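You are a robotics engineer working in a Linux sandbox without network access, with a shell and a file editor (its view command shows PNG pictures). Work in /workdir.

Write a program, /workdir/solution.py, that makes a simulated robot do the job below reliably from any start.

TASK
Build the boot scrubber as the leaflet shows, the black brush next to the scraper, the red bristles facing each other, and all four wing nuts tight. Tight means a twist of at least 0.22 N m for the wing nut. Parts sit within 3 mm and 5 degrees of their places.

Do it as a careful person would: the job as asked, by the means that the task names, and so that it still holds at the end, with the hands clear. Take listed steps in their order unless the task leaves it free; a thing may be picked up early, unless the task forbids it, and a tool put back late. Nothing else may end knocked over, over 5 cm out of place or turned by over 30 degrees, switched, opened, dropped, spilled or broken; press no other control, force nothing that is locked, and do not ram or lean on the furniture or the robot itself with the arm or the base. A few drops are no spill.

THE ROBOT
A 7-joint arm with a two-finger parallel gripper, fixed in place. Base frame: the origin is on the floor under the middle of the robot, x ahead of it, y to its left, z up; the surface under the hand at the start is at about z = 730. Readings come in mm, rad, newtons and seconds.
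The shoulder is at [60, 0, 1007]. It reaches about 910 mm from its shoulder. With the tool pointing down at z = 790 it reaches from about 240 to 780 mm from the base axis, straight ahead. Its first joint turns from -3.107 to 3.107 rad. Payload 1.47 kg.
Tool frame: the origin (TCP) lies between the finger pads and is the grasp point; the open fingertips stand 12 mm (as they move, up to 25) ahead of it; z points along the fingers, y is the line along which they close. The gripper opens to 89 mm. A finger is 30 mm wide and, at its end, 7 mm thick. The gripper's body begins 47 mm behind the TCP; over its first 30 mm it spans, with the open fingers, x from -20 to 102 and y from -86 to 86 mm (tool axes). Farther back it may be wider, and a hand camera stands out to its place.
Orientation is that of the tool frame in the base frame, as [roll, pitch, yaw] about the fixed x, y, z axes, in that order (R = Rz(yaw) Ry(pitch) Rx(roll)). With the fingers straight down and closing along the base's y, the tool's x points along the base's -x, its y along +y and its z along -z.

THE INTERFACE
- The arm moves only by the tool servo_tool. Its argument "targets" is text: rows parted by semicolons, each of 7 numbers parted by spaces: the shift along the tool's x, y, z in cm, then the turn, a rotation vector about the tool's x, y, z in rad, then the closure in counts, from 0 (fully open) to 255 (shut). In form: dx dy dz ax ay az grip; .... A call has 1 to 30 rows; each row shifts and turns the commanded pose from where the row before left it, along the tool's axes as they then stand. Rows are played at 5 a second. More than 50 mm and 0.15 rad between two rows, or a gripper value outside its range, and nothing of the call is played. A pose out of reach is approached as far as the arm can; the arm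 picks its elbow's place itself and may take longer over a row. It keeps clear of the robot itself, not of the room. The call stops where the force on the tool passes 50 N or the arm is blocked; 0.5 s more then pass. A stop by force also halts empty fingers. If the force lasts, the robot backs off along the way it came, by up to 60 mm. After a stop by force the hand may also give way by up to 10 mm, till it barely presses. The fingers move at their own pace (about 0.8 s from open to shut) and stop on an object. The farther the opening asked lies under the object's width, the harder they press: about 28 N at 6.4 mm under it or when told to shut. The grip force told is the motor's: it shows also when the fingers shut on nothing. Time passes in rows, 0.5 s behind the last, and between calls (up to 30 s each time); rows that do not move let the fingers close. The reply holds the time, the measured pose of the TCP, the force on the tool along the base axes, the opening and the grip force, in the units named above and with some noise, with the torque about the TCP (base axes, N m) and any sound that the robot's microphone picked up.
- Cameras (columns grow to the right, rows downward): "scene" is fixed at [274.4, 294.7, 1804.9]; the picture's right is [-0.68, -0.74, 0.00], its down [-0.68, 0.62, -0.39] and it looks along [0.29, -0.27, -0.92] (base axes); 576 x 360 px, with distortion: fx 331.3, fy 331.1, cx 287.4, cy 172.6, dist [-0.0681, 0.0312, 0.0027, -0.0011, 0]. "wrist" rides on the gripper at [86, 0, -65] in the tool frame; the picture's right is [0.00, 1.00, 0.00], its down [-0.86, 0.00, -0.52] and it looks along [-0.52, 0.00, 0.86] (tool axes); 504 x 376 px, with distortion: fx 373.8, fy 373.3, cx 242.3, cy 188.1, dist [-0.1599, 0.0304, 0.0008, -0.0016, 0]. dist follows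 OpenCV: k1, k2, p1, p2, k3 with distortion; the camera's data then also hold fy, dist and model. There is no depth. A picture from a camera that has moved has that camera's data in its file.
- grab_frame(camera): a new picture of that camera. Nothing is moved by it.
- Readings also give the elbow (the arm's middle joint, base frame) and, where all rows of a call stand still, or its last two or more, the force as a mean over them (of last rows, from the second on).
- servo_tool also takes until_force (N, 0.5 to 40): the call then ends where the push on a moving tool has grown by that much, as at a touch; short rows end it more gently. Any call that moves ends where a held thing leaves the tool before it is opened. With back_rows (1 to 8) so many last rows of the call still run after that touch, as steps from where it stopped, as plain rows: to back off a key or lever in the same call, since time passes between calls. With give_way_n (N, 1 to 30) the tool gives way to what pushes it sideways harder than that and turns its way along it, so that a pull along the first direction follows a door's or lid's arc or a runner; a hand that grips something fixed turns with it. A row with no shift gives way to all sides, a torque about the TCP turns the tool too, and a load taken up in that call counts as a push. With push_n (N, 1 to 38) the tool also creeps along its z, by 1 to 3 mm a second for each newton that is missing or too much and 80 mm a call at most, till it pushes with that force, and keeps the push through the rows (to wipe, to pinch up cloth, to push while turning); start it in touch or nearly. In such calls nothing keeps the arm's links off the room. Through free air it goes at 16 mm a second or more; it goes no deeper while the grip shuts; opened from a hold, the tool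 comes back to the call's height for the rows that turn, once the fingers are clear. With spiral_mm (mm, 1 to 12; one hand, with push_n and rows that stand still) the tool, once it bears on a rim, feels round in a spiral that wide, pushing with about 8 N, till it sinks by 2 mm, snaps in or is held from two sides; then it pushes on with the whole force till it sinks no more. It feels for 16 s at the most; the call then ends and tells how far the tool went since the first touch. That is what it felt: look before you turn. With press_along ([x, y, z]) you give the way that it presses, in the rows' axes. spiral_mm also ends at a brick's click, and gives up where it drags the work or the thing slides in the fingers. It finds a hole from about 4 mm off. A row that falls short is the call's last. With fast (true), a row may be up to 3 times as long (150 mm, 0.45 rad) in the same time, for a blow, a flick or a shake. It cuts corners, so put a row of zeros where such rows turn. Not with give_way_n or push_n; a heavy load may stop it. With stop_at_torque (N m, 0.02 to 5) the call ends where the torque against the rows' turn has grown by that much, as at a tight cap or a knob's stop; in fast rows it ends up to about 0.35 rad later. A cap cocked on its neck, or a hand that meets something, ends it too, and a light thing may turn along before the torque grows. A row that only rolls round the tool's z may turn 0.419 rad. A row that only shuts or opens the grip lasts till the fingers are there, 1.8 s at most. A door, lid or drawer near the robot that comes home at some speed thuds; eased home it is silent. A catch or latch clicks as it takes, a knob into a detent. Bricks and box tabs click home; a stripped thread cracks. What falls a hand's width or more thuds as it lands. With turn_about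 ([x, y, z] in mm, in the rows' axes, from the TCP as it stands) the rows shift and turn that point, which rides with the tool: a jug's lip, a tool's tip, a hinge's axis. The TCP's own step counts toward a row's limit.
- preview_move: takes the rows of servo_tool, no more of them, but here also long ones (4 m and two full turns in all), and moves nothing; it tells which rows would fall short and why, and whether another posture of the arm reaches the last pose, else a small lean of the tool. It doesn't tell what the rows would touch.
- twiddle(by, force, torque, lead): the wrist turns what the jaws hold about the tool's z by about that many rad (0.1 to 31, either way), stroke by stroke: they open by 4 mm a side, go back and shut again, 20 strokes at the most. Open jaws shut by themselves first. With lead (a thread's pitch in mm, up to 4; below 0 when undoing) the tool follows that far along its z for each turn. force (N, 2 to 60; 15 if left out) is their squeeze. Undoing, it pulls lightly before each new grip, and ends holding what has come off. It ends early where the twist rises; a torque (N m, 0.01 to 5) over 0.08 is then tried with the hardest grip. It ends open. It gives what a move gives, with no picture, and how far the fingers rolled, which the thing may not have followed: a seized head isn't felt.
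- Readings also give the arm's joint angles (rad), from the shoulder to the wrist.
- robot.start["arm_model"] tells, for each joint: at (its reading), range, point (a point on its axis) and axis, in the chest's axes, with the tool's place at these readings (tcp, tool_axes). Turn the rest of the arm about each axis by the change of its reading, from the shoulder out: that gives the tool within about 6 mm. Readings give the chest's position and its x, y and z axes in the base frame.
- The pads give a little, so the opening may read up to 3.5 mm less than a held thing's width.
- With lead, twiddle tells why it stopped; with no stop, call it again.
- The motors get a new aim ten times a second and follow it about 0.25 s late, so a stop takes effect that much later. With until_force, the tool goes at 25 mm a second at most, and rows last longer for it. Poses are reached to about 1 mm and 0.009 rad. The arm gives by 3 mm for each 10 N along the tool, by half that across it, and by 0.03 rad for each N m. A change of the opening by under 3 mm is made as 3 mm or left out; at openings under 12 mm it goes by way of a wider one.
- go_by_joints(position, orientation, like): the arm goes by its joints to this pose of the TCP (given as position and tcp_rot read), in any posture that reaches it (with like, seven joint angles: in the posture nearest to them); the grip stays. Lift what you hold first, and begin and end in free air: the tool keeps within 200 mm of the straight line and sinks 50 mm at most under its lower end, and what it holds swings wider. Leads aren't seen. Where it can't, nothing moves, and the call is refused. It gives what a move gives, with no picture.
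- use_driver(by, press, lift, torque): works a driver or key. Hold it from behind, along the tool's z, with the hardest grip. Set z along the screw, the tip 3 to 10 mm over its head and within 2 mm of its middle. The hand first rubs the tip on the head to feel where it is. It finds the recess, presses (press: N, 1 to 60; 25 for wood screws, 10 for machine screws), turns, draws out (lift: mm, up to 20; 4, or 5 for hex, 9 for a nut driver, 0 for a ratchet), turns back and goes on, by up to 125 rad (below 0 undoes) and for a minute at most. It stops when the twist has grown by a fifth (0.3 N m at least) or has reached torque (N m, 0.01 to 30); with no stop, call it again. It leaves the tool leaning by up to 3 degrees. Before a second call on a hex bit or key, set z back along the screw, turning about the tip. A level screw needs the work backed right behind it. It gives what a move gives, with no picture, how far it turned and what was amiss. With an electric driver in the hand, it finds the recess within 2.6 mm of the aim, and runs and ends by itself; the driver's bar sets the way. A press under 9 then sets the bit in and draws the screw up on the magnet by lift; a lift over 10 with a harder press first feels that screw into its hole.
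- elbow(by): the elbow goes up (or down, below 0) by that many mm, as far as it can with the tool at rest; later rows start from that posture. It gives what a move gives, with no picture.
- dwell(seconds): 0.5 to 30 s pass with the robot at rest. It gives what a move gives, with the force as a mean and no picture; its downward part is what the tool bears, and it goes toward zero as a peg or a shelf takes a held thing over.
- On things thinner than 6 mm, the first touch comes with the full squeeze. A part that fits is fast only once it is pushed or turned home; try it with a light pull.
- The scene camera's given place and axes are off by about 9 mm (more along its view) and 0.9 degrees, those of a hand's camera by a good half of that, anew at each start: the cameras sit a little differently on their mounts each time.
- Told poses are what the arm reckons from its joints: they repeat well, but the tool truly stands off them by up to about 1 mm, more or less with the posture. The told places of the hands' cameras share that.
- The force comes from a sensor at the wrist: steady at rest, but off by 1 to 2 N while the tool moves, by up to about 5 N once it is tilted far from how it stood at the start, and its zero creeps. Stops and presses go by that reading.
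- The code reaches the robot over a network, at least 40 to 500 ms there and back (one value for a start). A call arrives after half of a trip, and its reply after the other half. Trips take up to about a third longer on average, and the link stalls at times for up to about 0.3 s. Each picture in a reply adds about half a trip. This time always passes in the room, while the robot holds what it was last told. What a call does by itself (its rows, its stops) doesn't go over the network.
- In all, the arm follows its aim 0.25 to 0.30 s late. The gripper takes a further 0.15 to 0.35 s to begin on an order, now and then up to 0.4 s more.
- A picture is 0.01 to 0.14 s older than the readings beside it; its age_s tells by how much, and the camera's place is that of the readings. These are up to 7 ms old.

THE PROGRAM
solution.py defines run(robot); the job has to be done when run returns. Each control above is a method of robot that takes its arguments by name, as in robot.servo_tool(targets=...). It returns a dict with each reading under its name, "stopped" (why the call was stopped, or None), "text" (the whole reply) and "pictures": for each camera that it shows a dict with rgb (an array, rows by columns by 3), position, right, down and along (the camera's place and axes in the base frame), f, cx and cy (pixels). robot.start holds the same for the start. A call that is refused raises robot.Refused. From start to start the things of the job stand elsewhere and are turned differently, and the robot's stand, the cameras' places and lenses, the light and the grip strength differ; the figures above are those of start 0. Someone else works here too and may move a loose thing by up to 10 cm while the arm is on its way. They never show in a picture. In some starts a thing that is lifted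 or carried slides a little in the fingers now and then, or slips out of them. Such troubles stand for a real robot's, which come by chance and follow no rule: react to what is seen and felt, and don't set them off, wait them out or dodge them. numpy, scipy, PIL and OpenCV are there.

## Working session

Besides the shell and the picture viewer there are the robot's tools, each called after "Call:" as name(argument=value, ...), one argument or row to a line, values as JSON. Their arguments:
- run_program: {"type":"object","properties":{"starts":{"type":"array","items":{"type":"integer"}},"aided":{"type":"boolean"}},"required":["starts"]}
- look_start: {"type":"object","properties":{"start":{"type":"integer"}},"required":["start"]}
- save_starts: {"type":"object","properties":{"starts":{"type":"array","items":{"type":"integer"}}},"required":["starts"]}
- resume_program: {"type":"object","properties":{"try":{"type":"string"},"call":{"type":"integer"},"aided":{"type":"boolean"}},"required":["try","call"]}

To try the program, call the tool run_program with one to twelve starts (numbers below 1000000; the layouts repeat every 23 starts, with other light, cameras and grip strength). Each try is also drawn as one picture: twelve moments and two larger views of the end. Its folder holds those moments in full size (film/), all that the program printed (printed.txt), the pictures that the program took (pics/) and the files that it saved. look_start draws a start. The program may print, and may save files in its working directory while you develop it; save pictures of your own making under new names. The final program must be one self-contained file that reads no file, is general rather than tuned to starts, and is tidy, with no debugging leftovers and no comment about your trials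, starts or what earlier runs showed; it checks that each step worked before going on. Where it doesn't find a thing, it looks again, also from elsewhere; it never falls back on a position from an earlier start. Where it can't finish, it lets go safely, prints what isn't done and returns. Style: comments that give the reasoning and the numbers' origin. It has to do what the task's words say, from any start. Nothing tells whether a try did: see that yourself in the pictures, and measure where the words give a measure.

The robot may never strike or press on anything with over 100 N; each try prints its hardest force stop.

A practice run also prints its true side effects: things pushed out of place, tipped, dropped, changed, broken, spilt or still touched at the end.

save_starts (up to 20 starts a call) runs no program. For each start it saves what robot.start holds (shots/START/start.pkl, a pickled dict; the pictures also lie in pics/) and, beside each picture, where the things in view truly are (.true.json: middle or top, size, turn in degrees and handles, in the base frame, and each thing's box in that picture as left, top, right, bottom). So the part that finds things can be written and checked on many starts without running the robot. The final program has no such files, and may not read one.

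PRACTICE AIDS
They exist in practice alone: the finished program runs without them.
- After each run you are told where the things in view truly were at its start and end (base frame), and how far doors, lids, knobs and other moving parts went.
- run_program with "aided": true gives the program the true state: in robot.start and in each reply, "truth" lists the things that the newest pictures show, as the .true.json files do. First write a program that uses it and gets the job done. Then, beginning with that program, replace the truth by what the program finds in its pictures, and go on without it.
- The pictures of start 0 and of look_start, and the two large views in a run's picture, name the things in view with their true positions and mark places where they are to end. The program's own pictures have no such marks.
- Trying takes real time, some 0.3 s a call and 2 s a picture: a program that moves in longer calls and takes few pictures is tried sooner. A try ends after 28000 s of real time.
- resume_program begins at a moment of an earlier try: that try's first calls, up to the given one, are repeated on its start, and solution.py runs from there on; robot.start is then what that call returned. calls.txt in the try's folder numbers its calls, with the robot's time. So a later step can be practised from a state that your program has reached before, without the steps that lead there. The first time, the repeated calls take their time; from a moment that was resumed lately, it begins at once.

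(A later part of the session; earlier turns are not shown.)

```bash
cd /workdir/dev; cat p1_geom.py p2_*.py p3_*.py
```

```text
import itertools
from collections import namedtuple

import cv2
import numpy as np
from scipy.optimize import least_squares  #DEV
from scipy.optimize import linprog
from scipy.spatial import ConvexHull
from scipy.spatial.transform import Rotation

# ----------------------------------------------------------------------------------------
# Poses (4 x 4, millimetres) and convex solids
# ----------------------------------------------------------------------------------------
X, Y, Z = np.eye(3)


def unit(v):
    return v / np.maximum(np.linalg.norm(v, axis=-1, keepdims=True), 1e-12)


def pose(position=(0, 0, 0), rotation=np.eye(3)):
    T = np.eye(4)
    T[:3, :3], T[:3, 3] = rotation, position
    return T


def shift(x=0.0, y=0.0, z=0.0):
    return pose((x, y, z))


def placed(T, position):
    return pose(position, T[:3, :3])


def rotation_of(vector):
    return cv2.Rodrigues(np.array(vector, float))[0]


def vector_of(rotation):
    return Rotation.from_matrix(rotation).as_rotvec()


def turn(axis, degrees):
    return pose(rotation=rotation_of(axis * np.radians(degrees)))


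def inverse(T):
    return pose(-T[:3, :3].T @ T[:3, 3], T[:3, :3].T)


def carry(T, points):
    return np.asarray(points, float) @ T[:3, :3].T + T[:3, 3]


def nudged(T, step):
    """T moved by step = (shift, rotation vector), both in its own axes."""
    return T @ pose(step[:3], rotation_of(step[3:]))


def step_between(A, B):
    D = inverse(A) @ B
    return np.r_[D[:3, 3], vector_of(D[:3, :3])]


def swing(a, b):
    """The shortest rotation vector that turns direction a into direction b."""
    axis = np.cross(a, b)
    return unit(axis) * np.arctan2(np.linalg.norm(axis), a @ b)


def degrees_between(a, b):
    return np.degrees(np.arccos(np.clip(unit(a) @ unit(b), -1, 1)))


def heading(T):
    return np.degrees(np.arctan2(T[1, 0], T[0, 0]))


class Solid:
    """A convex body, with points strung along its edges for outlines and clearances."""

    def __init__(self, corners, spacing=2.0):
        hull = ConvexHull(np.array(corners, float))
        self.corners, self.middle, self.spacing = hull.points, hull.points.mean(0), spacing
        self.radius = np.linalg.norm(self.corners - self.middle, axis=1).max()
        self.planes = np.unique(hull.equations.round(6), axis=0)
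        samples = []
        for face, (triangle, neighbours) in enumerate(zip(hull.simplices, hull.neighbors)):
            for k, other in enumerate(neighbours):
                if other > face and hull.equations[face, :3] @ hull.equations[other, :3] < 0.9999:
                    a, b = np.delete(triangle, k)
                    count = max(1, round(np.linalg.norm(hull.points[a] - hull.points[b]) / spacing))
                    samples += [(a, b, face, other, (i + 0.5) / count) for i in range(count)]
        samples = np.array(samples)
        a, b, left, right = samples[:, :4].astype(int).T
        self.ends = a, b, samples[:, 4:]  #DEV
        self.points = hull.points[a] + samples[:, 4:] * (hull.points[b] - hull.points[a])
        self.tangents = unit(hull.points[b] - hull.points[a])
        self.faces = hull.equations[left], hull.equations[right]

    def on_outline(self, eye):
        left, right = (face[:, :3] @ eye + face[:, 3] > 0 for face in self.faces)
        return left != right

    def entry(self, eye, points):
        """Where the rays from the eye enter the body (1 = at the point; inf = they miss)."""
        slope = (points - eye) @ self.planes[:, :3].T
        t = -(self.planes[:, :3] @ eye + self.planes[:, 3]) / np.where(abs(slope) < 1e-9, 1e-9, slope)
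        near, far = np.where(slope < 0, t, 0).max(1), np.where(slope >= 0, t, np.inf).min(1)
        return np.where(near < far, near, np.inf)

    def gap(self, points):
        """A lower bound of each point's distance from the body; negative inside."""
        return (points @ self.planes[:, :3].T + self.planes[:, 3]).max(1)


def box(xs, ys, zs, spacing=2.0):
    return Solid(list(itertools.product(xs, ys, zs)), spacing)


def ring(radius, z, x=0.0, y=0.0, sides=24):
    angles = np.arange(sides) * 2 * np.pi / sides
    return [(x + radius * np.cos(a), y + radius * np.sin(a), z) for a in angles]


def cylinder(radius, zs, x=0.0, y=0.0, sides=24, spacing=2.0):
    return Solid([p for z in zs for p in ring(radius, z, x, y, sides)], spacing)


def plate(outline_xz, thickness, spacing=2.0):
    return Solid([(x, s * thickness / 2, z) for x, z in outline_xz for s in (-1, 1)], spacing)


# ----------------------------------------------------------------------------------------
# Pictures of the hand camera, and fitting outlines to them
# ----------------------------------------------------------------------------------------
# The camera's stated place on the gripper; its true place is measured in every run.
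STATED_MOUNT = pose((86, 0, -65), unit(np.array([[0, 1, 0], [-0.8568, 0, -0.5157], [-0.5157, 0, 0.8568]])).T)


def ramp(value, zero, one):
    return np.clip((value - zero) / (one - zero), 0, 1)


class View:
    def __init__(self, picture, opening, mount, balance):
        u, _, vt = np.linalg.svd(np.array([picture["right"], picture["down"], picture["along"]]).T)
        self.tool = pose(picture["position"], u @ vt) @ inverse(STATED_MOUNT)
        self.opening, self.mount = opening, mount
        self.load = []    # the bodies of a part that is in the fingers
        self.raw = picture["rgb"].astype(np.float32)
        self.size = np.array(self.raw.shape[1::-1])
        self.focal = np.array([picture["f"], picture.get("fy", picture["f"])])
        self.centre = np.array([picture["cx"], picture["cy"]])
        self.lens = np.array(picture.get("dist", np.zeros(5)), float)
        self.set_balance(balance)

    def set_balance(self, balance):
        """Scores from 0 to 1 for each material, once the board has its usual colour."""
        self.rgb = self.raw * np.float32(balance)
        r, g, b = cv2.split(cv2.GaussianBlur(self.rgb, (0, 0), 0.7) + 3)
        light = (r + g + b) / 3
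        glint = ramp(self.raw[..., 0], 200, 230) * ramp(g / r, 0.87, 0.92) * ramp(b / g, 0.96, 0.88)
        black = np.maximum(ramp(light, 110, 75) * ramp(g / r, 1.13, 1.06) * ramp(b / r, 0.74, 0.86),
                           ramp(light, 62, 44) * ramp(g / r, 1.32, 1.22) * ramp(g / r, 0.70, 0.77))
        brass = np.maximum(ramp(b / g, 0.60, 0.44) * ramp(g / r, 0.56, 0.64), glint * ramp(g / r, 1.08, 1.04))
        self.score = {
            "green": ramp(g / r, 0.88, 1.04),
            "dark": ramp(light, 85, 45),
            # The grey mat in shadow is nearly black too, so this score goes on rising with darkness.
            "black": black * (1 + 1.2 * np.log(np.clip(80 / light, 1, 2.6))),
            "brass": brass,
            # Thin brass edges blur into the grey mat or a shiny strip; against those, being yellowish is enough.
            "yellow": brass + np.maximum(brass, ramp(b / g, 0.90, 0.72)),
            "red": ramp(g / r, 0.52, 0.42) * ramp(b / g, 0.60, 0.72),
            "brown": ramp(g / r, 0.79, 0.73) * ramp(g / r, 0.48, 0.56) * ramp(b / g, 0.58, 0.68) * ramp(r, 150, 120),
            "wood": ramp(g / r, 0.98, 0.90) * ramp(g / r, 0.62, 0.72) * ramp(light, 35, 60),
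            "steel": ramp(b / r, 0.72, 0.90) * ramp(g / r, 1.12, 1.05),
            "shade": -np.log(light),
        }

    @property
    def camera(self):
        return self.tool @ self.mount

    @property
    def eye(self):
        return self.camera[:3, 3]

    def project(self, points):
        q = carry(inverse(self.camera), points)
        n = q[..., :2] / np.maximum(q[..., 2:], 1.0)
        x, y = n[..., 0], n[..., 1]
        r2 = np.minimum(x * x + y * y, 2.0)
        k1, k2, p1, p2, k3 = self.lens
        bent = n * (1 + r2 * (k1 + r2 * (k2 + r2 * k3)))[..., None]
        bent += np.stack([2 * p1 * x * y + p2 * (r2 + 2 * x * x), p1 * (r2 + 2 * y * y) + 2 * p2 * x * y], -1)
        return bent * self.focal + self.centre

    def rays(self, pixels):
        n = (np.array(pixels, float).reshape(-1, 1, 2) - self.centre) / self.focal
        n = cv2.undistortPointsIter(n, np.eye(3), self.lens, None, None, (cv2.TERM_CRITERIA_COUNT, 20, 0))
        return np.c_[n[:, 0], np.ones(len(n))] @ self.camera[:3, :3].T

    def at_height(self, pixels, z):
        rays = self.rays(pixels)
        return self.eye + rays * (z - self.eye[2]) / rays[:, 2:]

    def pixel_size(self, points):
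        return np.linalg.norm(points - self.eye, axis=-1) / self.focal[0]

    def within(self, pixels, margin=2):
        return ((pixels >= margin) & (pixels <= self.size - 1 - margin)).all(-1)

    @staticmethod
    def sample(image, pixels):
        pixels = np.float32(pixels)
        return cv2.remap(image, pixels[..., 0], pixels[..., 1], cv2.INTER_LINEAR, borderMode=cv2.BORDER_REPLICATE)


def in_the_way(view, middle, radius, bodies):
    """Those (solid, pose) bodies that may hide some of the ball round `middle`."""
    sight, distance = unit(middle - view.eye), np.linalg.norm(middle - view.eye)
    near = []
    for solid, T in bodies:
        to_body = carry(T, solid.middle) - view.eye
        along = np.clip(to_body @ sight, 0, distance)
        if np.linalg.norm(to_body - along * sight) < solid.radius + radius * min(1, (along + solid.radius) / distance):
            near.append((solid, T))
    return near


def hidden(view, points, bodies, before=0.999):
    """Which points have one of the (solid, pose) bodies in their line of sight."""
    result = np.zeros(len(points), bool)
    for solid, T in bodies:
        back = inverse(T)
        result |= solid.entry(carry(back, view.eye), carry(back, points)) < before
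    return result


def outline(view, feature, T, blockers=()):
    """The visible outline of a feature at pose T: points in its frame, outward normals in the picture."""
    eye, own = carry(inverse(T), view.eye), [(s, T) for s in feature.solids + feature.masks]
    found = []
    for k, solid in enumerate(feature.solids):
        rim = solid.on_outline(eye)
        points, tangents = solid.points[rim], solid.tangents[rim]
        out = unit(np.cross(tangents, points - eye))
        out *= np.sign((out * (points - solid.middle)).sum(1))[:, None]
        pixels = view.project(carry(T, points))
        normals = unit(view.project(carry(T, points + 0.1 * tangents)) - pixels)[:, ::-1] * (1, -1)
        out *= 2.5 * view.pixel_size(carry(T, points))[:, None]
        beside = carry(T, points + out)
        normals *= np.sign((normals * (view.project(beside) - pixels)).sum(1))[:, None]
        keep = view.within(pixels, 4) & ~hidden(view, beside, own[:k] + own[k + 1:], np.inf)
        keep &= ~hidden(view, beside, blockers, 1.0) & ~hidden(view, carry(T, points - out), blockers)
        found.append((points[keep], normals[keep]))
    return [np.concatenate(column) for column in zip(*found)]


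def find_edges(view, material, pixels, normals, reach):
    """Along each normal, the pixel where the material ends, and by how much its score drops."""
    steps = np.arange(-reach - 2, reach + 2.25, 0.5)
    profile = view.sample(view.score[material], pixels[:, None] + steps[:, None] * normals[:, None])
    drop = (profile[:, :-8] + profile[:, 2:-6] - profile[:, 6:-2] - profile[:, 8:]) / 2
    steps = steps[4:-4]
    best = (drop * (1 - 0.5 * (steps / reach) ** 2)).argmax(1)
    offset = steps[best]
    # The scores saturate, so the edge is refined to where the two sides' colours mix by half.
    near = np.arange(-2.5, 2.75, 0.5)
    for _ in range(2):
        colours = view.sample(view.rgb, pixels[:, None] + (offset[:, None] + near)[..., None] * normals[:, None])
        inner, outer = colours[:, :2].mean(1, keepdims=True), colours[:, -2:].mean(1, keepdims=True)
        share = ((colours - outer) * (inner - outer)).sum(2) / (((inner - outer) ** 2).sum(2) + 1e-3)
        offset = offset + np.clip((np.clip(share, 0, 1).mean(1) - 0.5) * 5.5, -1, 1)
    edges = pixels + offset[:, None] * normals
    return edges, drop[np.arange(len(best)), best] * view.within(edges, 3)


class Edges:
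    """The edges in a picture that lie within `reach` mm of a feature's outline."""

    def __init__(self, view, feature, T, blockers, reach):
        self.view = view
        self.points, self.normals = outline(view, feature, T, blockers)
        self.pixels, self.noise = np.zeros((0, 2)), 1.0
        if len(self.points):
            size = np.median(view.pixel_size(carry(T, self.points)))
            reach = np.clip(max(reach, 2 * feature.roughness) / size, 2, 40)
            pixels, drop = find_edges(view, feature.material, view.project(carry(T, self.points)), self.normals, reach)
            clear = drop > 0.35
            self.points, self.normals, self.pixels = self.points[clear], self.normals[clear], pixels[clear]
            self.noise = reach / 4

    def misfit(self, T):
        return ((self.view.project(carry(T, self.points)) - self.pixels) * self.normals).sum(1) / self.noise


def robust_steps(misfit, x, spread, rounds=3):
    """Gauss-Newton with Cauchy weights, and a prior of the given spread round x = 0."""
    for _ in range(rounds):
        r = misfit(x)
        J = np.stack([(misfit(x + d) - r) * 1e3 for d in np.diag(spread * 1e-3)], 1)
        weight = 0.25 / (1 + r * r)    # neighbouring edge points err together, so each counts a quarter
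        x = x - spread * np.linalg.solve(J.T @ (J * weight[:, None]) + np.eye(len(x)), J.T @ (weight * r) + x / spread)
    return x


def fit(features, T, views, blockers, spread, frame, reaches):
    """Move pose T till the outlines lie on the pictures' edges; spread is (mm x 3, degrees x 3) in `frame`."""
    inside, spread = inverse(frame) @ T, np.r_[spread[:3], np.radians(spread[3:])]
    step = np.zeros(6)
    for reach in reaches:
        edges = [Edges(view, feature, nudged(frame, step) @ inside, near, reach)
                 for view, near in zip(views, blockers) for feature in features]

        def misfit(x):
            moved = nudged(frame, x) @ inside
            return np.concatenate([e.misfit(moved) for e in edges])

        step = robust_steps(misfit, step, spread)
    return nudged(frame, step) @ inside


def contrast(features, T, views, blockers):
    """How well pose T explains the pictures (1 = the material ends all along the outline), and mm of outline seen."""
    drops = []
    for view, near in zip(views, blockers):
        for feature in features:
            points, normals = outline(view, feature, T, near)
            if len(points):
                points = carry(T, points)
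                across = normals * (1.5 + (0.4 + 1.5 * feature.roughness) / view.pixel_size(points))[:, None]
                inner, outer = view.sample(view.score[feature.material], view.project(points) + np.stack([-across, across]))
                drops += list(np.clip(inner - outer, 0, 1))
    return float(np.mean(drops)) if drops else 0.0, 2.0 * len(drops)


# ----------------------------------------------------------------------------------------
# The kit. Sizes were measured in close pictures of the hand camera.
# ----------------------------------------------------------------------------------------
# An outline to look for: the union of `solids`, save where `masks` lie before or behind it.
# Bristles are ragged by `roughness` mm.
Feature = namedtuple("Feature", "material solids masks roughness", defaults=([], 0.0))

# The base's frame has its origin in the middle of the plate's top, x away from the scraper.
BOARD_TOP, TABLE_TOP, STUD_TOP, RIM_TOP, POST_TOP = -7.0, -18.0, 87.0, 10.0, 30.0
BOARD_X, BOARD_Y = (-180.0, 140.0), (-390.0, 390.0)
POCKETS_X, SLOT_X = (-50.0, 12.0, 74.0), -98.0
STUDS_X, STUDS_Y = (80.0, -56.0), (92.0, -92.0)
STUDS = [(x, y) for x in STUDS_X for y in STUDS_Y]
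BRISTLE_TOP = 38.0    # of the sole brushes in their pockets
BRUSH_SEAT, STRIP_SEAT, NUT_SEAT = 36.0, 70.0, 73.0    # tube 36, side brush 34, strip 3
THREAD_START = 80.0    # a nut slides down its stud this far before the thread takes it
SHOULDER = 70.5    # under its thread a stud is a little thicker, and a hole's rim can catch there
SUPPORT_TOP = BOARD_TOP + 9

PLATE = Solid([p for x in (-102.8, 102.8) for y in (-105.8, 105.8) for z in (-5, 0) for p in ring(12.5, z, x, y, 16)], 4)
PLATE_OUTLINE = Feature("green", [PLATE])
BASE_POSTS = ([cylinder(4, (0, STUD_TOP), x, y, 6, 6) for x, y in STUDS]
              + [box((-105, -91), (58 * s, 76 * s), (0, POST_TOP), 6) for s in (-1, 1)])
BASE_FLATS = [box((-115, 115), (-118, 118), (-30, 0), 8)] + [box((x - 25, x + 25), (-65, 65), (0, RIM_TOP), 8) for x in POCKETS_X]
# The board's frame is that of the base in its place on it. It has bars for the strips, blocks for the
# scraper and pegs for the tubes, and the leaflet leans back behind its left half.
BOARD_POSTS = ([box((x - 4, x + 4), (151 * s, 193 * s), (BOARD_TOP, SUPPORT_TOP), 6) for x in (-20, 69) for s in (-1, 1)]
               + [box((-111, -90), (y - 7, y + 7), (BOARD_TOP, BOARD_TOP + 13), 6) for y in (-345, -255)]
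               + [cylinder(3, (BOARD_TOP, BOARD_TOP + 10), -140, y, 6, 6) for y in (186, 242, 298, 354)])
LEAFLET = Solid([(x, y, z) for y in (90, 490) for x, z in ((140, TABLE_TOP), (400, TABLE_TOP), (400, 280), (330, 280))], 20)
BOARD_FLATS = [box(BOARD_X, BOARD_Y, (-30, BOARD_TOP), 8), LEAFLET]


def rounded_block(length, width, height, radius):
    ways = unit(np.array([w for w in itertools.product((-1, 0, 1), repeat=3) if any(w)], float))
    core = itertools.product((radius - length / 2, length / 2 - radius), (radius - width / 2, width / 2 - radius),
                             (radius, height - radius))
    return Solid([corner + radius * way for corner in core for way in ways])


def tapered(lower, upper):
    return Solid([(sx * x, sy * y, z) for x, y, z in (lower, upper) for sx in (-1, 1) for sy in (-1, 1)])


def holes(radius, z):
    return Feature("shade", [cylinder(radius, (z - 0.02, z), x, spacing=9) for x in (-68, 68)])


class Kind:
    """A sort of part. Its frame has the origin in the middle of its foot, x along it and z up as built in."""

    def __init__(self, name, count, solids, features, patch, rests, twins, in_hand=None, colour=None, ample=None):
        self.name, self.count, self.solids, self.features = name, count, solids, features
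        # In the hand, bristles are too near to give a clean outline. The first feature is the one that always shows.
        self.features_in_hand = in_hand or features
        self.colour = colour or features[0].material
        self.patch = patch    # length, width and height of the patch of that colour, which gives it away from above
        self.rests = rests    # how it may lie, seen from the foot of that patch
        self.twins = twins    # the turns that leave it looking the same
        self.corners = np.vstack([s.corners for s in solids])
        self.middle = (self.corners.min(0) + self.corners.max(0)) / 2
        self.radius = np.linalg.norm(self.corners - self.middle, axis=1).max()
        self.ample = ample or 3.5 * self.radius    # mm of outline that have to show for a fit to count in full
        self.small = self.radius < 30
        # A part that has fallen over is a kind of its own. These are its proper kind, and its pose as such.
        self.proper, self.proper_pose = self, AS_IS
        if self.small:
            grid = np.stack(np.meshgrid(*[np.arange(-21, 37, 1.2)] * 3), -1).reshape(-1, 3)
            self.filling = grid[np.min([s.gap(grid) for s in solids], 0) < 0] - self.middle


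AS_IS, HALF_TURN = np.eye(4), turn(Z, 180)


def upside_down(axis, height):
    return shift(z=height) @ turn(axis, 180)


def sole_brush(black):
    block, tufts = rounded_block(120, 40, 15.5, 2), box((-53.5, 53.5), (-13.5, 13.5), (15.5, 29))
    strays = tapered((56, 17, 15.5), (61, 23, 39))
    solids, twins = [box((-60, 60), (-20, 20), (0, 38), 4)], [AS_IS, HALF_TURN]
    if black:
        features = [Feature("black", [block], [strays]), Feature("black", [block, tapered((54, 14, 15.5), (55, 15, 31))], [], 1.5)]
        return Kind("black sole brush", 1, solids, features, (120, 42, 18), [AS_IS], twins, features[:1])
    return Kind("brown sole brush", 2, solids, [Feature("brown", [tufts], [], 1.5)], (109, 30, 24), [AS_IS], twins,
                [Feature("wood", [block], [strays])])


def scraper():
    top = [(-70, 50), (-50, 50), (-40, 44), (40, 44), (50, 50), (70, 50)]
    edge = [plate([a, b, (b[0], b[1] - 0.05), (a[0], a[1] - 0.05)], 4) for a, b in zip(top, top[1:])]
    edge.sort(key=lambda s: abs(s.middle[0]))
    return Kind("scraper", 1, [box((-70, 70), (-2, 2), (0, 47), 4)], [Feature("steel", edge)],
                (140, 5, 47), [AS_IS], [AS_IS, HALF_TURN])


def spacer_tube():
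    body = cylinder(10, (0, 36))
    return Kind("spacer tube", 4, [body], [Feature("black", [body])], (22, 16, 14),
                [AS_IS] + [turn(Z, yaw) @ turn(X, 90) for yaw in range(0, 180, 12)], [AS_IS, upside_down(Y, 36)])


def side_brush():
    block, tufts = box((-92, 92), (-15, 15), (0, 34)), box((-82, 82), (15, 39.5), (4, 30))
    features = [Feature("red", [tufts], [block], 1.5), holes(4.75, 34)]
    return Kind("side brush", 2, [box((-92, 92), (-15, 15), (0, 34), 4), box((-82, 82), (15, 42), (3, 31), 4)], features,
                (162, 25, 24), [shift(y=-27), HALF_TURN @ shift(y=-27)], [AS_IS], [features[1], Feature("wood", [block])], ample=230)


def clamp_strip():
    body = box((-90, 90), (-14, 14), (0, 3))
    return Kind("clamp strip", 2, [body], [Feature("steel", [body]), holes(5.15, 3)],
                (180, 28, 10), [shift(z=SUPPORT_TOP - BOARD_TOP), AS_IS], [AS_IS, HALF_TURN])


def wing_nut():
    wing = [(7, 1), (12.5, 4.3), (18.7, 11.7), (19.3, 17.5), (16, 20.7), (11.5, 19), (7, 10)]
    solids = [cylinder(8, (0, 9.6))] + [plate([(s * x, z) for x, z in wing], 2.8, 1.5) for s in (-1, 1)]
    # It comes to rest in many ways, so all are tried, about 22 degrees apart.
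    rests = [turn(Z, yaw) @ turn(X, lean) @ turn(Z, roll) for lean in np.arange(0, 181, 22.5)
             for yaw in np.linspace(0, 360, max(1, round(16 * np.sin(np.radians(lean)))), endpoint=False)
             for roll in np.arange(0, 180, 22.5)]
    return Kind("wing nut", 4, solids, [Feature("yellow", solids), Feature("brass", solids)], (16, 10, 9), rests, [AS_IS, HALF_TURN],
                colour="brass", ample=150)


def fallen(kind, roll, patch, features=None):
    """A long part that lies rolled over by so many degrees, in a frame that is level again."""
    length, width, height = abs(turn(X, 90 * round(roll / 90))[:3, :3] @ np.ptp(kind.corners, axis=0))
    T = shift(z=height / 2) @ turn(X, roll) @ pose(-kind.middle)

    def moved(solids):
        return [Solid(carry(T, solid.corners), solid.spacing) for solid in solids]

    features = [f._replace(solids=moved(f.solids), masks=moved(f.masks)) for f in features or kind.features]
    across = np.vstack([solid.corners for solid in features[-1].solids])[:, 1]
    centred = shift(y=-(across.min() + across.max()) / 2)
    body = box((-length / 2, length / 2), (-width / 2, width / 2), (0, height), 4)
    variant = Kind(kind.name, kind.count, [body], features, patch, [centred, HALF_TURN @ centred], [AS_IS], ample=kind.ample)
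    variant.proper, variant.proper_pose = kind, T
    return variant


BROWN, BLACK = sole_brush(black=False), sole_brush(black=True)
SCRAPER, TUBE, SIDE, STRIP, NUT = scraper(), spacer_tube(), side_brush(), clamp_strip(), wing_nut()
SCRAPER_FACE = [plate([(-70, 0), (70, 0), (70, 44), (-70, 44)], 4)] + [
    plate([(30 * s, 38), (70 * s, 38), (70 * s, 50), (50 * s, 50)], 4) for s in (-1, 1)]
FLAT_SCRAPER = fallen(SCRAPER, -90, (140, 46, 4), [Feature("steel", SCRAPER_FACE)])
# On its side a sole brush rests on its block's edge and its bristles' tips, 8 degrees past square.
FALLEN_BRUSHES = [fallen(SIDE, 90, (162, 26, 50), SIDE.features[:1]), fallen(BROWN, 98, (109, 22, 30)), fallen(BROWN, 180, (109, 30, 15)),
                  fallen(BLACK, 98, (120, 40, 30)), fallen(BLACK, 180, (120, 42, 32))]
KINDS = [SIDE, BROWN, BLACK, *FALLEN_BRUSHES, STRIP, SCRAPER, FLAT_SCRAPER, TUBE, NUT]
WING_TIPS = [(-19.3, 0, 15), (19.3, 0, 15)]
# From how high each kind of part is guided into its seat.
ENTRY = {BROWN: RIM_TOP, BLACK: RIM_TOP, SCRAPER: POST_TOP, TUBE: STUD_TOP, SIDE: STUD_TOP, STRIP: STUD_TOP, NUT: STUD_TOP}


class Part:
    def __init__(self, kind, T):
        self.kind, self.T, self.tries = kind, T, 0
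        self.built_in = self.run_down = self.tight = False

    @property
    def middle(self):
        return carry(self.T, self.kind.middle)

    @property
    def bodies(self):
        return [(solid, self.T) for solid in self.kind.solids]


# ----------------------------------------------------------------------------------------
# The gripper's shape, in the tool frame
# ----------------------------------------------------------------------------------------
def fingertip(opening):
    """How far the fingertips stand ahead of the TCP: they swing on links 55 mm long."""
    return 23.6 - 55 + np.sqrt(55 ** 2 - (opening / 2 - 8.9) ** 2)


PADS = [box((-13.85, 13.85), (0, 2 * s), (-42, -0.6), 1.5) for s in (-1, 1)]
BLADES = [box((-15, 15), (2 * s, 8.05 * s), (-46, 0), 1.5) for s in (-1, 1)]
KNUCKLES = [box((-14, 14), (8 * s, 14 * s), (-46, -15), 3) for s in (-1, 1)]
LINKS = [Solid([(x, s * y, z) for x in (-20, 20) for y, z in ((0, -36), (24, -36), (0, -75), (42, -75))], 5) for s in (-1, 1)]
# The outer links' elbows stand out farthest; they were felt out against a built-in side brush.
ELBOWS = [Solid([(x, s * y, z) for x in (-13, 13) for y, z in ((20, -50), (31, -54), (50, -65), (55, -72), (55, -90), (20, -90))], 4)
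          for s in (-1, 1)]
GRIPPER_BODY = [box((-20, 20), (-55, 55), (-77, -47), 10), box((20, 103), (-48, 48), (-110, -47), 10),
                box((-42, 42), (-55, 55), (-170, -77), 10)]


def finger_frames(tool, opening):
    return [tool @ shift(0, s * opening / 2, fingertip(opening)) for s in (-1, 1)]


def finger_bodies(tool, opening):
    frames = finger_frames(tool, opening)
    return [(pair[side], frames[side]) for pair in (PADS, BLADES, KNUCKLES, LINKS) for side in (0, 1)]


def skin(solid, spacing):
    """Points all over a solid's surface."""
    spans = zip(solid.corners.min(0), solid.corners.max(0))
    grid = np.array(list(itertools.product(*[np.linspace(a, b, int((b - a) / spacing) + 2) for a, b in spans])))
    return np.vstack([solid.corners, solid.points, grid[abs(solid.gap(grid) + spacing / 2) < spacing / 2 + 0.01]])


# The front 33 mm of each finger are what the camera's place is measured by.
FINGER_FRONTS = [Feature("dark", [box((-13.85, 13.85), (0, 2 * s), (-33, -0.6)), box((-15, 15), (2 * s, 8.05 * s), (-33, 0))],
                         [box((-15, 15), (0, 8 * s), (-46, -33)), KNUCKLES[side], LINKS[side]]) for side, s in enumerate((-1, 1))]
```

```bash
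cd /workdir/dev; cat p4_scene.py
```

```text
# ----------------------------------------------------------------------------------------
# Finding things
# ----------------------------------------------------------------------------------------
CELL = 2.0    # mm a cell, in the maps that are searched from above
FLAT, LOOSE = np.array([10, 10, 0.3, 0.2, 0.2, 10]), np.array([10, 10, 6, 12, 12, 15])
GRIPPED = np.array([0.6, 0.15, 0.25, 0.15, 0.3, 0.15])    # in the tool's axes: the pads leave little free
ROUGH_PLATE_HEIGHT = 748.0    # the table is at about 730, the board is 11 thick and the plate stands 7 high
# A true fit's contrast is mostly 0.7 to 1, a false one's under 0.6; what was found once is believed more readily.
CONVINCING, STILL_THERE = 0.68, 0.5
FARTHEST = 930.0    # mm from the robot's axis; beyond it the fingers cannot touch the table
COMPASS = np.array([X, -X, Y, -Y])


def colour_balance(view):
    """Channel gains that give the board, the largest warm surface in view, its usual colour."""
    colours = view.raw[::4, ::4].reshape(-1, 3) + 1
    colours = colours[colours.mean(1) > 0.6 * np.median(colours)]
    warmth = colours[:, 0] / colours[:, 1]
    warm = colours[warmth > np.mean(np.percentile(warmth, (10, 80)))]
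    return np.array([150, 122, 89]) / np.median(warm, 0)


def uncovered(view, bodies, margin=5):
    """A mask of the pixels that none of the bodies covers."""
    mask = np.ones(view.raw.shape[:2], np.uint8)
    for solid, T in bodies:
        points = carry(T, np.vstack([solid.corners, solid.points[::4]]))
        points = points[(points - view.eye) @ view.camera[:3, 2] > 15]
        if len(points):
            cv2.fillConvexPoly(mask, cv2.convexHull(view.project(points).clip(-3000, 3000).astype(np.int32)), 0)
    return cv2.erode(mask, np.ones((2 * margin + 1,) * 2)).astype(np.float32)


def evidence(view, material, mask, points):
    """The material's score at points in space, and whether they can be seen at all."""
    pixels = view.project(points)
    ahead = (points - view.eye) @ view.camera[:3, 2] > 20
    return view.sample(view.score[material], pixels), view.sample(mask, pixels) * view.within(pixels) * ahead


def patches(view, material, mask, size, frame, bounds, cell=CELL, least=0.3):
    """Strength and pose (best first) of the rectangles of a material that show in the plane z = 0 of `frame`."""
    xs, ys = (np.arange(low, high, cell) for low, high in bounds)
    if min(len(xs), len(ys)) < 10:
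        return []
    grid = np.stack(np.meshgrid(xs, ys, [0.0]), -1)[:, :, 0]
    score, seen = (np.float32(a) for a in evidence(view, material, mask, carry(frame, grid)))
    if (score * seen).sum() * cell ** 2 < 0.3 * size[0] * size[1]:
        return []
    if material == "brass":
        score = cv2.morphologyEx(score, cv2.MORPH_CLOSE, np.ones((5, 5)))    # fills a nut's bore
    if size[1] < 10:
        score = cv2.dilate(score, np.ones((3, 3)))    # an edge is hardly wider than a cell
    half = int((np.hypot(*size) / 2 + 8) / cell) + 1
    u, v = np.meshgrid(*[np.arange(-half, half + 1) * cell] * 2)
    best, best_yaw = np.full(score.shape, -1.0), np.zeros(score.shape)
    for yaw in np.arange(0, 180, 30 if size[0] < 50 else 5 if size[1] > 10 else 3):
        c, s = np.cos(np.radians(yaw)), np.sin(np.radians(yaw))
        out = np.maximum(abs(u * c + v * s) - size[0] / 2, abs(v * c - u * s) - size[1] / 2)
        inside, around = np.float32(out <= 0), np.float32((out > 4) & (out < 8 + cell))
        response = (cv2.filter2D((score + np.minimum(score, 1) - 1) * seen, -1, inside / inside.sum(), borderType=cv2.BORDER_CONSTANT)
                    - cv2.filter2D(score * seen, -1, around / around.sum(), borderType=cv2.BORDER_CONSTANT))
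        best_yaw[response > best] = yaw
        best = np.maximum(best, response)
    found = []
    while best.max() > least and len(found) < 8:
        peak = np.unravel_index(best.argmax(), best.shape)
        place = pose(grid[peak]) @ turn(Z, best_yaw[peak])
        found.append((best[peak], frame @ place))
        local = abs(carry(inverse(place), grid))
        best[(local[..., 0] < 0.8 * size[0]) & (local[..., 1] < max(size[1], 14))] = -1
    return found


class Scene:
    """What is known of the base and the parts."""

    def __init__(self, base):
        self.base, self.board, self.parts, self.last_seen = base, base, [], {}

    def ground(self, points):
        """The height of the plate, board or table under each point."""
        on_plate = (abs(carry(inverse(self.base), points)[..., :2]) < (115, 118)).all(-1)
        x, y, _ = carry(inverse(self.board), points).T
        on_board = (BOARD_X[0] < x) & (x < BOARD_X[1]) & (BOARD_Y[0] < y) & (y < BOARD_Y[1])
        return self.board[2, 3] + np.where(on_plate, 0, np.where(on_board, BOARD_TOP, TABLE_TOP))

    def loose(self, kind):
        return [part for part in self.parts if part.kind.proper is kind and not part.built_in]

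    def slack_nuts(self):
        return [part for part in self.parts if part.kind is NUT and part.built_in and not part.tight]

    def missing(self, kind):
        return kind.count - sum(part.kind.proper is kind.proper for part in self.parts)

    def standing(self, but=None):
        return ([(solid, self.base) for solid in BASE_POSTS] + [(solid, self.board) for solid in BOARD_POSTS]
                + [body for part in self.parts if part is not but for body in part.bodies])

    def blockers(self, kind, T, views, but=None):
        """For each view, what may hide a part of this kind near pose T."""
        return [in_the_way(view, carry(T, kind.middle), kind.radius + 15,
                           self.standing(but) + finger_bodies(view.tool, view.opening)) for view in views]

    def mask(self, view, but=None):
        others = [body for part in self.parts if part is not but for body in part.bodies]
        return uncovered(view, others + finger_bodies(view.tool, view.opening))

    def silhouette_guesses(self, kind, spot, views, but):
        """The poses of a small part whose shadows best cover its colour near `spot`, in all views."""
        cell, side, slack = 1.5, 30, 9
        steps = (np.arange(side + 2 * slack) - slack - side // 2 + 0.5) * cell
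        turned = np.array([rest[:3, :3] for rest in kind.rests])
        total, sights = 0, []
        for view in views:
            sight = unit(spot - view.eye)
            across = unit(np.cross(sight, X))
            axes = np.array([across, np.cross(sight, across)])
            plane = spot + steps[:, None, None] * axes[0] + steps[None, :, None] * axes[1]
            score, seen = evidence(view, kind.colour, self.mask(view, but), plane)
            low, high = np.percentile(score * seen, (30, 97))
            votes = np.clip(2 * (score - low) / max(high - low, 0.7) - 1, -1, 1) * seen
            windows = np.lib.stride_tricks.sliding_window_view(np.float32(votes), (side, side))
            index = ((axes @ turned) @ kind.filling.T / cell + side // 2).astype(int).clip(0, side - 1)
            shadows = np.zeros((len(turned), side * side), np.float32)
            np.put_along_axis(shadows, index[:, 0] * side + index[:, 1], 1, 1)
            gain = shadows @ windows.reshape(-1, side * side).T
            total = total + gain.max(1)
            if seen.mean() > 0.4:
                sights.append((axes, (np.array(np.divmod(gain.argmax(1), 2 * slack + 1)).T - slack) * cell))
        guesses = []
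        for k in {0, *np.argsort(-total)[:8 if kind is NUT else 3]}:    # upright is always worth a try
            # It lies on each line of sight, and (with a fifth of the weight) touches the ground.
            height = self.ground(spot) - ((kind.corners - kind.middle) @ turned[k][2]).min() - spot[2]
            offset = np.linalg.lstsq(np.vstack([axes for axes, _ in sights] + [0.2 * Z]),
                                     np.concatenate([found[k] for _, found in sights] + [[0.2 * height]]), rcond=None)[0]
            guesses.append(pose(spot + offset, turned[k]) @ pose(-kind.middle))
        return guesses

    def settled(self, kind, T, lever):
        """The pose in which a long part lies lowest across a step, with its weight acting `lever` off its middle."""
        (x0, y0, _), (x1, y1, _) = kind.solids[0].corners[[0, -1]]
        underside = np.array([(x, y, 0) for x in np.linspace(x0, x1, 25) for y in np.linspace(y0, y1, 40)])
        for _ in range(4):
            points, middle = carry(T, underside), carry(T, kind.solids[0].middle)
            rise, dx, dy = linprog([1, *lever[:2]], -np.c_[np.ones(len(points)), (points - middle)[:, :2]],
                                   points[:, 2] - self.ground(points), bounds=[(None, None), (-0.3, 0.3), (-0.3, 0.3)]).x
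            T = pose(middle + rise * Z, rotation_of((dy, -dx, 0))) @ pose(-middle) @ T
        return T

    def resting_poses(self, kind, T):
        """The ways in which a part seen near pose T can truly rest: level, or leaning on the board's edge."""
        axis = T[:3, 2]
        if kind is NUT and axis[2] < 0.96:
            return []
        level = unit(axis * (1, 1, 0)) if kind is TUBE and abs(axis[2]) < 0.7 else Z * np.sign(axis[2])
        T = pose(carry(T, kind.middle), rotation_of(swing(axis, level)) @ T[:3, :3]) @ pose(-kind.middle)
        corners, middle = carry(T, kind.corners), carry(T, kind.middle)
        supports = {STRIP: [SUPPORT_TOP], FLAT_SCRAPER: [BRISTLE_TOP]}.get(kind, [])
        floors = {*self.ground(middle + 6 * COMPASS), *(self.board[2, 3] + z for z in supports)}
        poses = [shift(z=floor - corners[:, 2].min()) @ T for floor in floors]
        if not kind.small and kind is not SCRAPER and np.ptp(self.ground(corners)) > 0:
            for leaning in [self.settled(kind, poses[0], 5 * way) for way in COMPASS]:
                if all(np.abs(leaning - other)[2, :3].max() > 0.03 for other in poses):
                    poses.append(leaning)
        return poses

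    def clearance(self, kind, T):
        """How far a pose floats over the ground; below 0 if it is sunk into it."""
        corners = carry(T, kind.corners)
        return (corners[:, 2] - np.min([self.ground(corners + 2 * way) for way in COMPASS], 0)).min()

    def grounded(self, kind, T, eye):
        """One view hardly tells distance: the pose slid along the line of sight till it touches the ground."""
        sight = unit(carry(T, kind.middle) - eye)
        for _ in range(3):
            T = pose(-sight * self.clearance(kind, T) / sight[2]) @ T
        return T

    def best_fit(self, kind, guesses, views, but=None):
        """The pose that explains the views best, and its contrast. A true resting pose counts as the likelier."""
        blockers = self.blockers(kind, guesses[0], views, but)

        def rated(T, spread, reaches):
            T = fit(kind.features, T, views, blockers, spread, pose(carry(T, kind.features[0].solids[0].middle)), reaches)
            value, length = contrast(kind.features, T, views, blockers)
            return value * min(1, length / kind.ample), T

        def best(ratings):
            return sorted(ratings, key=lambda rating: -rating[0])

        if kind.small:
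            rough = best(rated(T, LOOSE if kind is NUT else FLAT, (4, 2)) for T in guesses)
            free = best(rated(T, LOOSE, (2, 1, 0.6)) for _, T in rough[:3 if kind is NUT else 1])[0]
            landed = self.grounded(kind, free[1], views[0].eye)
            resting = best(rated(T, FLAT, (3, 1.5, 0.6)) for T in self.resting_poses(kind, landed) or [landed])[0]
            enough = free[0] - 0.04 if self.clearance(kind, free[1]) > -1.5 else 0
        else:
            # Stray bristles can draw a wide search off a guess that was good, so a narrow one is made as well.
            resting = best(rated(T, FLAT, reaches) for T in guesses for reaches in ((10, 5, 2), (2, 1)))[0]
            for _ in range(3):    # where it leans, its place and its lean depend on each other
                poses = self.resting_poses(kind, resting[1])
                resting = best(rated(T, FLAT, reaches) for T in poses for reaches in ((6, 3, 1.5, 0.6), (1.5, 0.6)))[0]
                if len(poses) == 1:
                    break
            free = rated(resting[1], LOOSE, (10, 6, 4, 2, 1))
            enough = min(free[0] - 0.12, 0.6)
        value, T = resting if resting[0] >= enough else free
        return T, value

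    def over_base(self, T, view):
        """What may hide the plate's outline if the base is at pose T."""
        built = [(solid, T @ inverse(self.base) @ part.T) for part in self.parts if part.built_in for solid in part.kind.solids]
        return built + view.load + finger_bodies(view.tool, view.opening)

    def base_has_moved(self, view):
        value, length = contrast([PLATE_OUTLINE], self.base, [view], [self.over_base(self.base, view)])
        return length > 50 and value < 0.3    # 5 mm off its place it scores under 0.1

    def follow_base(self, views):
        """The base stands loose on the board. If it has been shifted, what is built in has gone with it."""
        def rated(T):
            blockers = [self.over_base(T, view) for view in views]
            T = fit([PLATE_OUTLINE], T, views, blockers, FLAT * (2, 2, 0.1, 0.1, 0.1, 1), T, (20, 10, 5, 2, 1, 0.6))
            return contrast([PLATE_OUTLINE], T, views, blockers)[0], T

        others = [placed(T, (*T[:2, 3], self.base[2, 3])) for T in plates_in(views[0])[:2]]
        value, T = max(map(rated, [self.base] + others), key=lambda rating: rating[0])
        self.base_rating = value, step_between(self.base, T)  #DEV
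        if value > STILL_THERE and np.linalg.norm(carry(T, PLATE.corners) - carry(self.base, PLATE.corners), axis=1).max() > 1:
            for part in self.parts:
                part.T = T @ inverse(self.base) @ part.T if part.built_in else part.T
            self.base = T

    def follow_nut(self, nut, views):
        """Measure how high on its stud a nut is, and how it is turned. False if it is not there."""
        blockers = self.blockers(NUT, nut.T, views, nut)
        guesses = [pose((*nut.T[:2, 3], self.base[2, 3] + z)) @ turn(Z, yaw)
                   for z in np.linspace(NUT_SEAT, THREAD_START, 4) for yaw in range(0, 180, 15)]
        guesses.sort(key=lambda T: -contrast(NUT.features, T, views, blockers)[0])
        fits = [fit(NUT.features, T, views, blockers, np.array([0.3, 0.3, 3, 0.2, 0.2, 15]), T, (3, 1.5, 0.6)) for T in guesses[:4]]
        value, T = max(((contrast(NUT.features[:1], T, views, blockers)[0], T) for T in fits), key=lambda rating: rating[0])
        nut.T, nut.value = placed(turn(Z, heading(T)), (*nut.T[:2, 3], max(T[2, 3], self.base[2, 3] + NUT_SEAT))), value
        return value > STILL_THERE

    def confirm(self, part, views):
        """Measure a known part anew; False if it is no longer there."""
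        kind = part.kind
        guesses = self.silhouette_guesses(kind, part.middle, views, part) if kind.small else []
        T, value = self.best_fit(kind, guesses + [part.T], views, part)
        ways_up = [other for other in KINDS if other.proper is kind.proper]
        if len(ways_up) > 1 and (value < 0.9 or kind is not kind.proper):    # it may lie on another face, or the other way round
            spot = carry(T @ inverse(kind.rests[0]), (0, 0, 0))
            foot = placed(turn(Z, heading(T)), (*spot[:2], self.ground(spot)))
            fits = [(other, *self.best_fit(other, [foot @ rest for rest in other.rests], views, part)) for other in ways_up]
            log('     ways up', round(value, 2), [round(f[2], 2) for f in fits])  #DEV
            kind, T, value = max([(kind, T, value)] + fits, key=lambda fit: fit[2] + 0.05 * (fit[0] is kind.proper))
        # It may have been moved between the pictures, so the last one must not speak against it.
        newest, length = contrast(kind.features, T, views[-1:], self.blockers(kind, T, views[-1:], part))
        part.value = np.round([value, newest], 2).tolist()  #DEV
        if value < STILL_THERE or newest < 0.25 and length > 0.6 * kind.ample:
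            return False
        part.kind, part.T = kind, T
        return True

    def showing(self, point, views, but=None):
        """The (at most three) nearest of the views that show a point."""
        clear = [view for view in views if view.within(view.project(point), 12) and not hidden(
            view, point[None], in_the_way(view, point, 0, self.standing(but) + finger_bodies(view.tool, view.opening)), 0.95)]
        return sorted(clear, key=lambda view: np.linalg.norm(view.eye - point))[:3]

    def forget_what_has_gone(self, views):
        for part in [part for part in self.parts if not part.built_in]:
            kind, seen_in = part.kind, self.showing(part.middle, views, part)
            value, length = contrast(kind.features, part.T, seen_in, self.blockers(kind, part.T, seen_in, part))
            if length > 0.85 * kind.ample and value < STILL_THERE and not self.confirm(part, seen_in):
                self.forget(part)

    def forget(self, part):
        self.parts.remove(part)
        self.last_seen[part.kind.proper] = part.middle

    def seeds(self, kind, view):
        """Where the view has patches of the kind's colour, with their strengths."""
        length, width, height = kind.patch
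        frame = self.board @ shift(z=BOARD_TOP + height - (5 if kind.small else 0))
        seen = carry(inverse(frame), view.at_height(view.size * np.array([(0, 0), (1, 0), (0, 1), (1, 1)]), frame[2, 3]))
        bounds = np.clip([seen.min(0)[:2], seen.max(0)[:2]], (-380, -620), (260, 620)).T
        found = patches(view, kind.colour, self.mask(view), (length, width), frame, bounds)
        for _, seed in found:
            seed[:3, 3] = view.at_height(view.project(seed[:3, 3]), self.ground(seed[:3, 3]) + height)[0]
        return [(strength, seed, view) for strength, seed in found]

    def search(self, views, least=CONVINCING):
        """Add the parts that the views show and that are not known yet."""
        for kind in filter(self.missing, KINDS):
            for _, seed, view in sorted((s for view in views for s in self.seeds(kind, view)), key=lambda s: -s[0])[:24]:
                spot = seed[:3, 3]
                if not self.missing(kind) or self.occupied(spot) or np.hypot(*spot[:2]) > FARTHEST:
                    continue
                seen_in = self.showing(spot, views) or [view]
                guesses = (self.silhouette_guesses(kind, spot, seen_in, None) if kind.small else
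                           [seed @ shift(z=-kind.patch[2]) @ rest for rest in kind.rests])
                T, value = self.best_fit(kind, guesses, seen_in)
                if value > least and not self.occupied(carry(T, kind.middle)):
                    self.parts.append(Part(kind, T))
                    self.parts[-1].value = value  #DEV

    def occupied(self, point):
        return any(solid.gap(carry(inverse(T), [point]))[0] < 5
                   for solid, T in [b for part in self.parts for b in part.bodies] + [(LEAFLET, self.board)])


def plates_in(view):
    """Where the green plate may be, best first. The kit is laid out with the scraper's end towards the robot."""
    frame = shift(z=ROUGH_PLATE_HEIGHT)
    seen = view.at_height(view.size * np.array([(0, 0), (1, 0), (0, 1), (1, 1)]), ROUGH_PLATE_HEIGHT)[:, :2]
    found = patches(view, "green", uncovered(view, finger_bodies(view.tool, view.opening)), (234, 234), frame,
                    np.array([seen.min(0), seen.max(0)]).T, cell=4.0, least=0.4)
    return [placed(turn(Z, (heading(T) + 45) % 90 - 45), T[:3, 3]) for _, T in found]


def calibrate(views, base):
    """The camera's place on the gripper and the base's pose, from the outlines of the fingers and the plate."""
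    spread = np.r_[5, 5, 5, np.radians([1, 1, 1]), 15, 15, 8, np.radians([0.1, 0.1, 5])]
    step = np.zeros(12)

    def base_for(x):
        for view in views:
            view.mount = nudged(STATED_MOUNT, x[:6])
        return nudged(base, x[6:])

    for reach in (12, 8, 4, 2, 1, 0.6, 0.6):
        T = base_for(step)
        plates = [Edges(view, PLATE_OUTLINE, T, finger_bodies(view.tool, view.opening), 1.5 * reach) for view in views]
        fingers = [(Edges(view, FINGER_FRONTS[side], frame, finger_bodies(view.tool, view.opening)[1 - side::2], reach), frame)
                   for view in views for side, frame in enumerate(finger_frames(view.tool, view.opening))]

        def misfit(x):
            moved = base_for(x)
            return np.concatenate([0.6 * e.misfit(moved) for e in plates] + [e.misfit(frame) for e, frame in fingers])

        step = robust_steps(misfit, step, spread)
    base = base_for(step)
    return views[0].mount, base


def pose_in_hand(kind, held, view):
    """A held part's pose in the tool frame, measured anew; None if it is not as expected, and no slide explains that."""
    fingers, pads = [finger_bodies(view.tool, view.opening)], shift(z=fingertip(view.opening) - 5)
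    down = view.tool[:3, :3].T @ -Z * (1, 0, 1)
    expected = contrast(kind.features_in_hand[:1], view.tool @ held, [view], fingers)[1]
    view.rating = expected,  #DEV
    if expected < 12:    # too little of it shows to tell anything
        return held

    def rated(slide, pitch):
        guess = view.tool @ pose(slide * down) @ pads @ turn(Y, pitch) @ inverse(pads) @ held
        spread = GRIPPED * (2.5 if kind in (SIDE, STRIP) else 1, 1, 3 if slide else 1, 1, 10 if pitch else 1, 1)
        T = fit(kind.features_in_hand, guess, [view], fingers, spread, view.tool @ pads, (3, 2, 1, 0.6))
        value, length = contrast(kind.features_in_hand[:1], T, [view], fingers)
        return value * min(1, length / (0.7 * expected)) - 0.06 * bool(slide) - 0.005 * slide, inverse(view.tool) @ T

    # Its weight may draw it down the pads, and may pivot it on them; the simplest explanation that fits is taken.
    for pitches, least in (((0,), STILL_THERE), ((-6, 6, -15, 15), CONVINCING)):
        value, T = max((rated(slide, pitch) for slide in (0, 2.5, 5, 7.5, 10) for pitch in pitches), key=lambda rating: rating[0])
        view.rating += value,  #DEV
        if value > least:
            return T
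    return None
```

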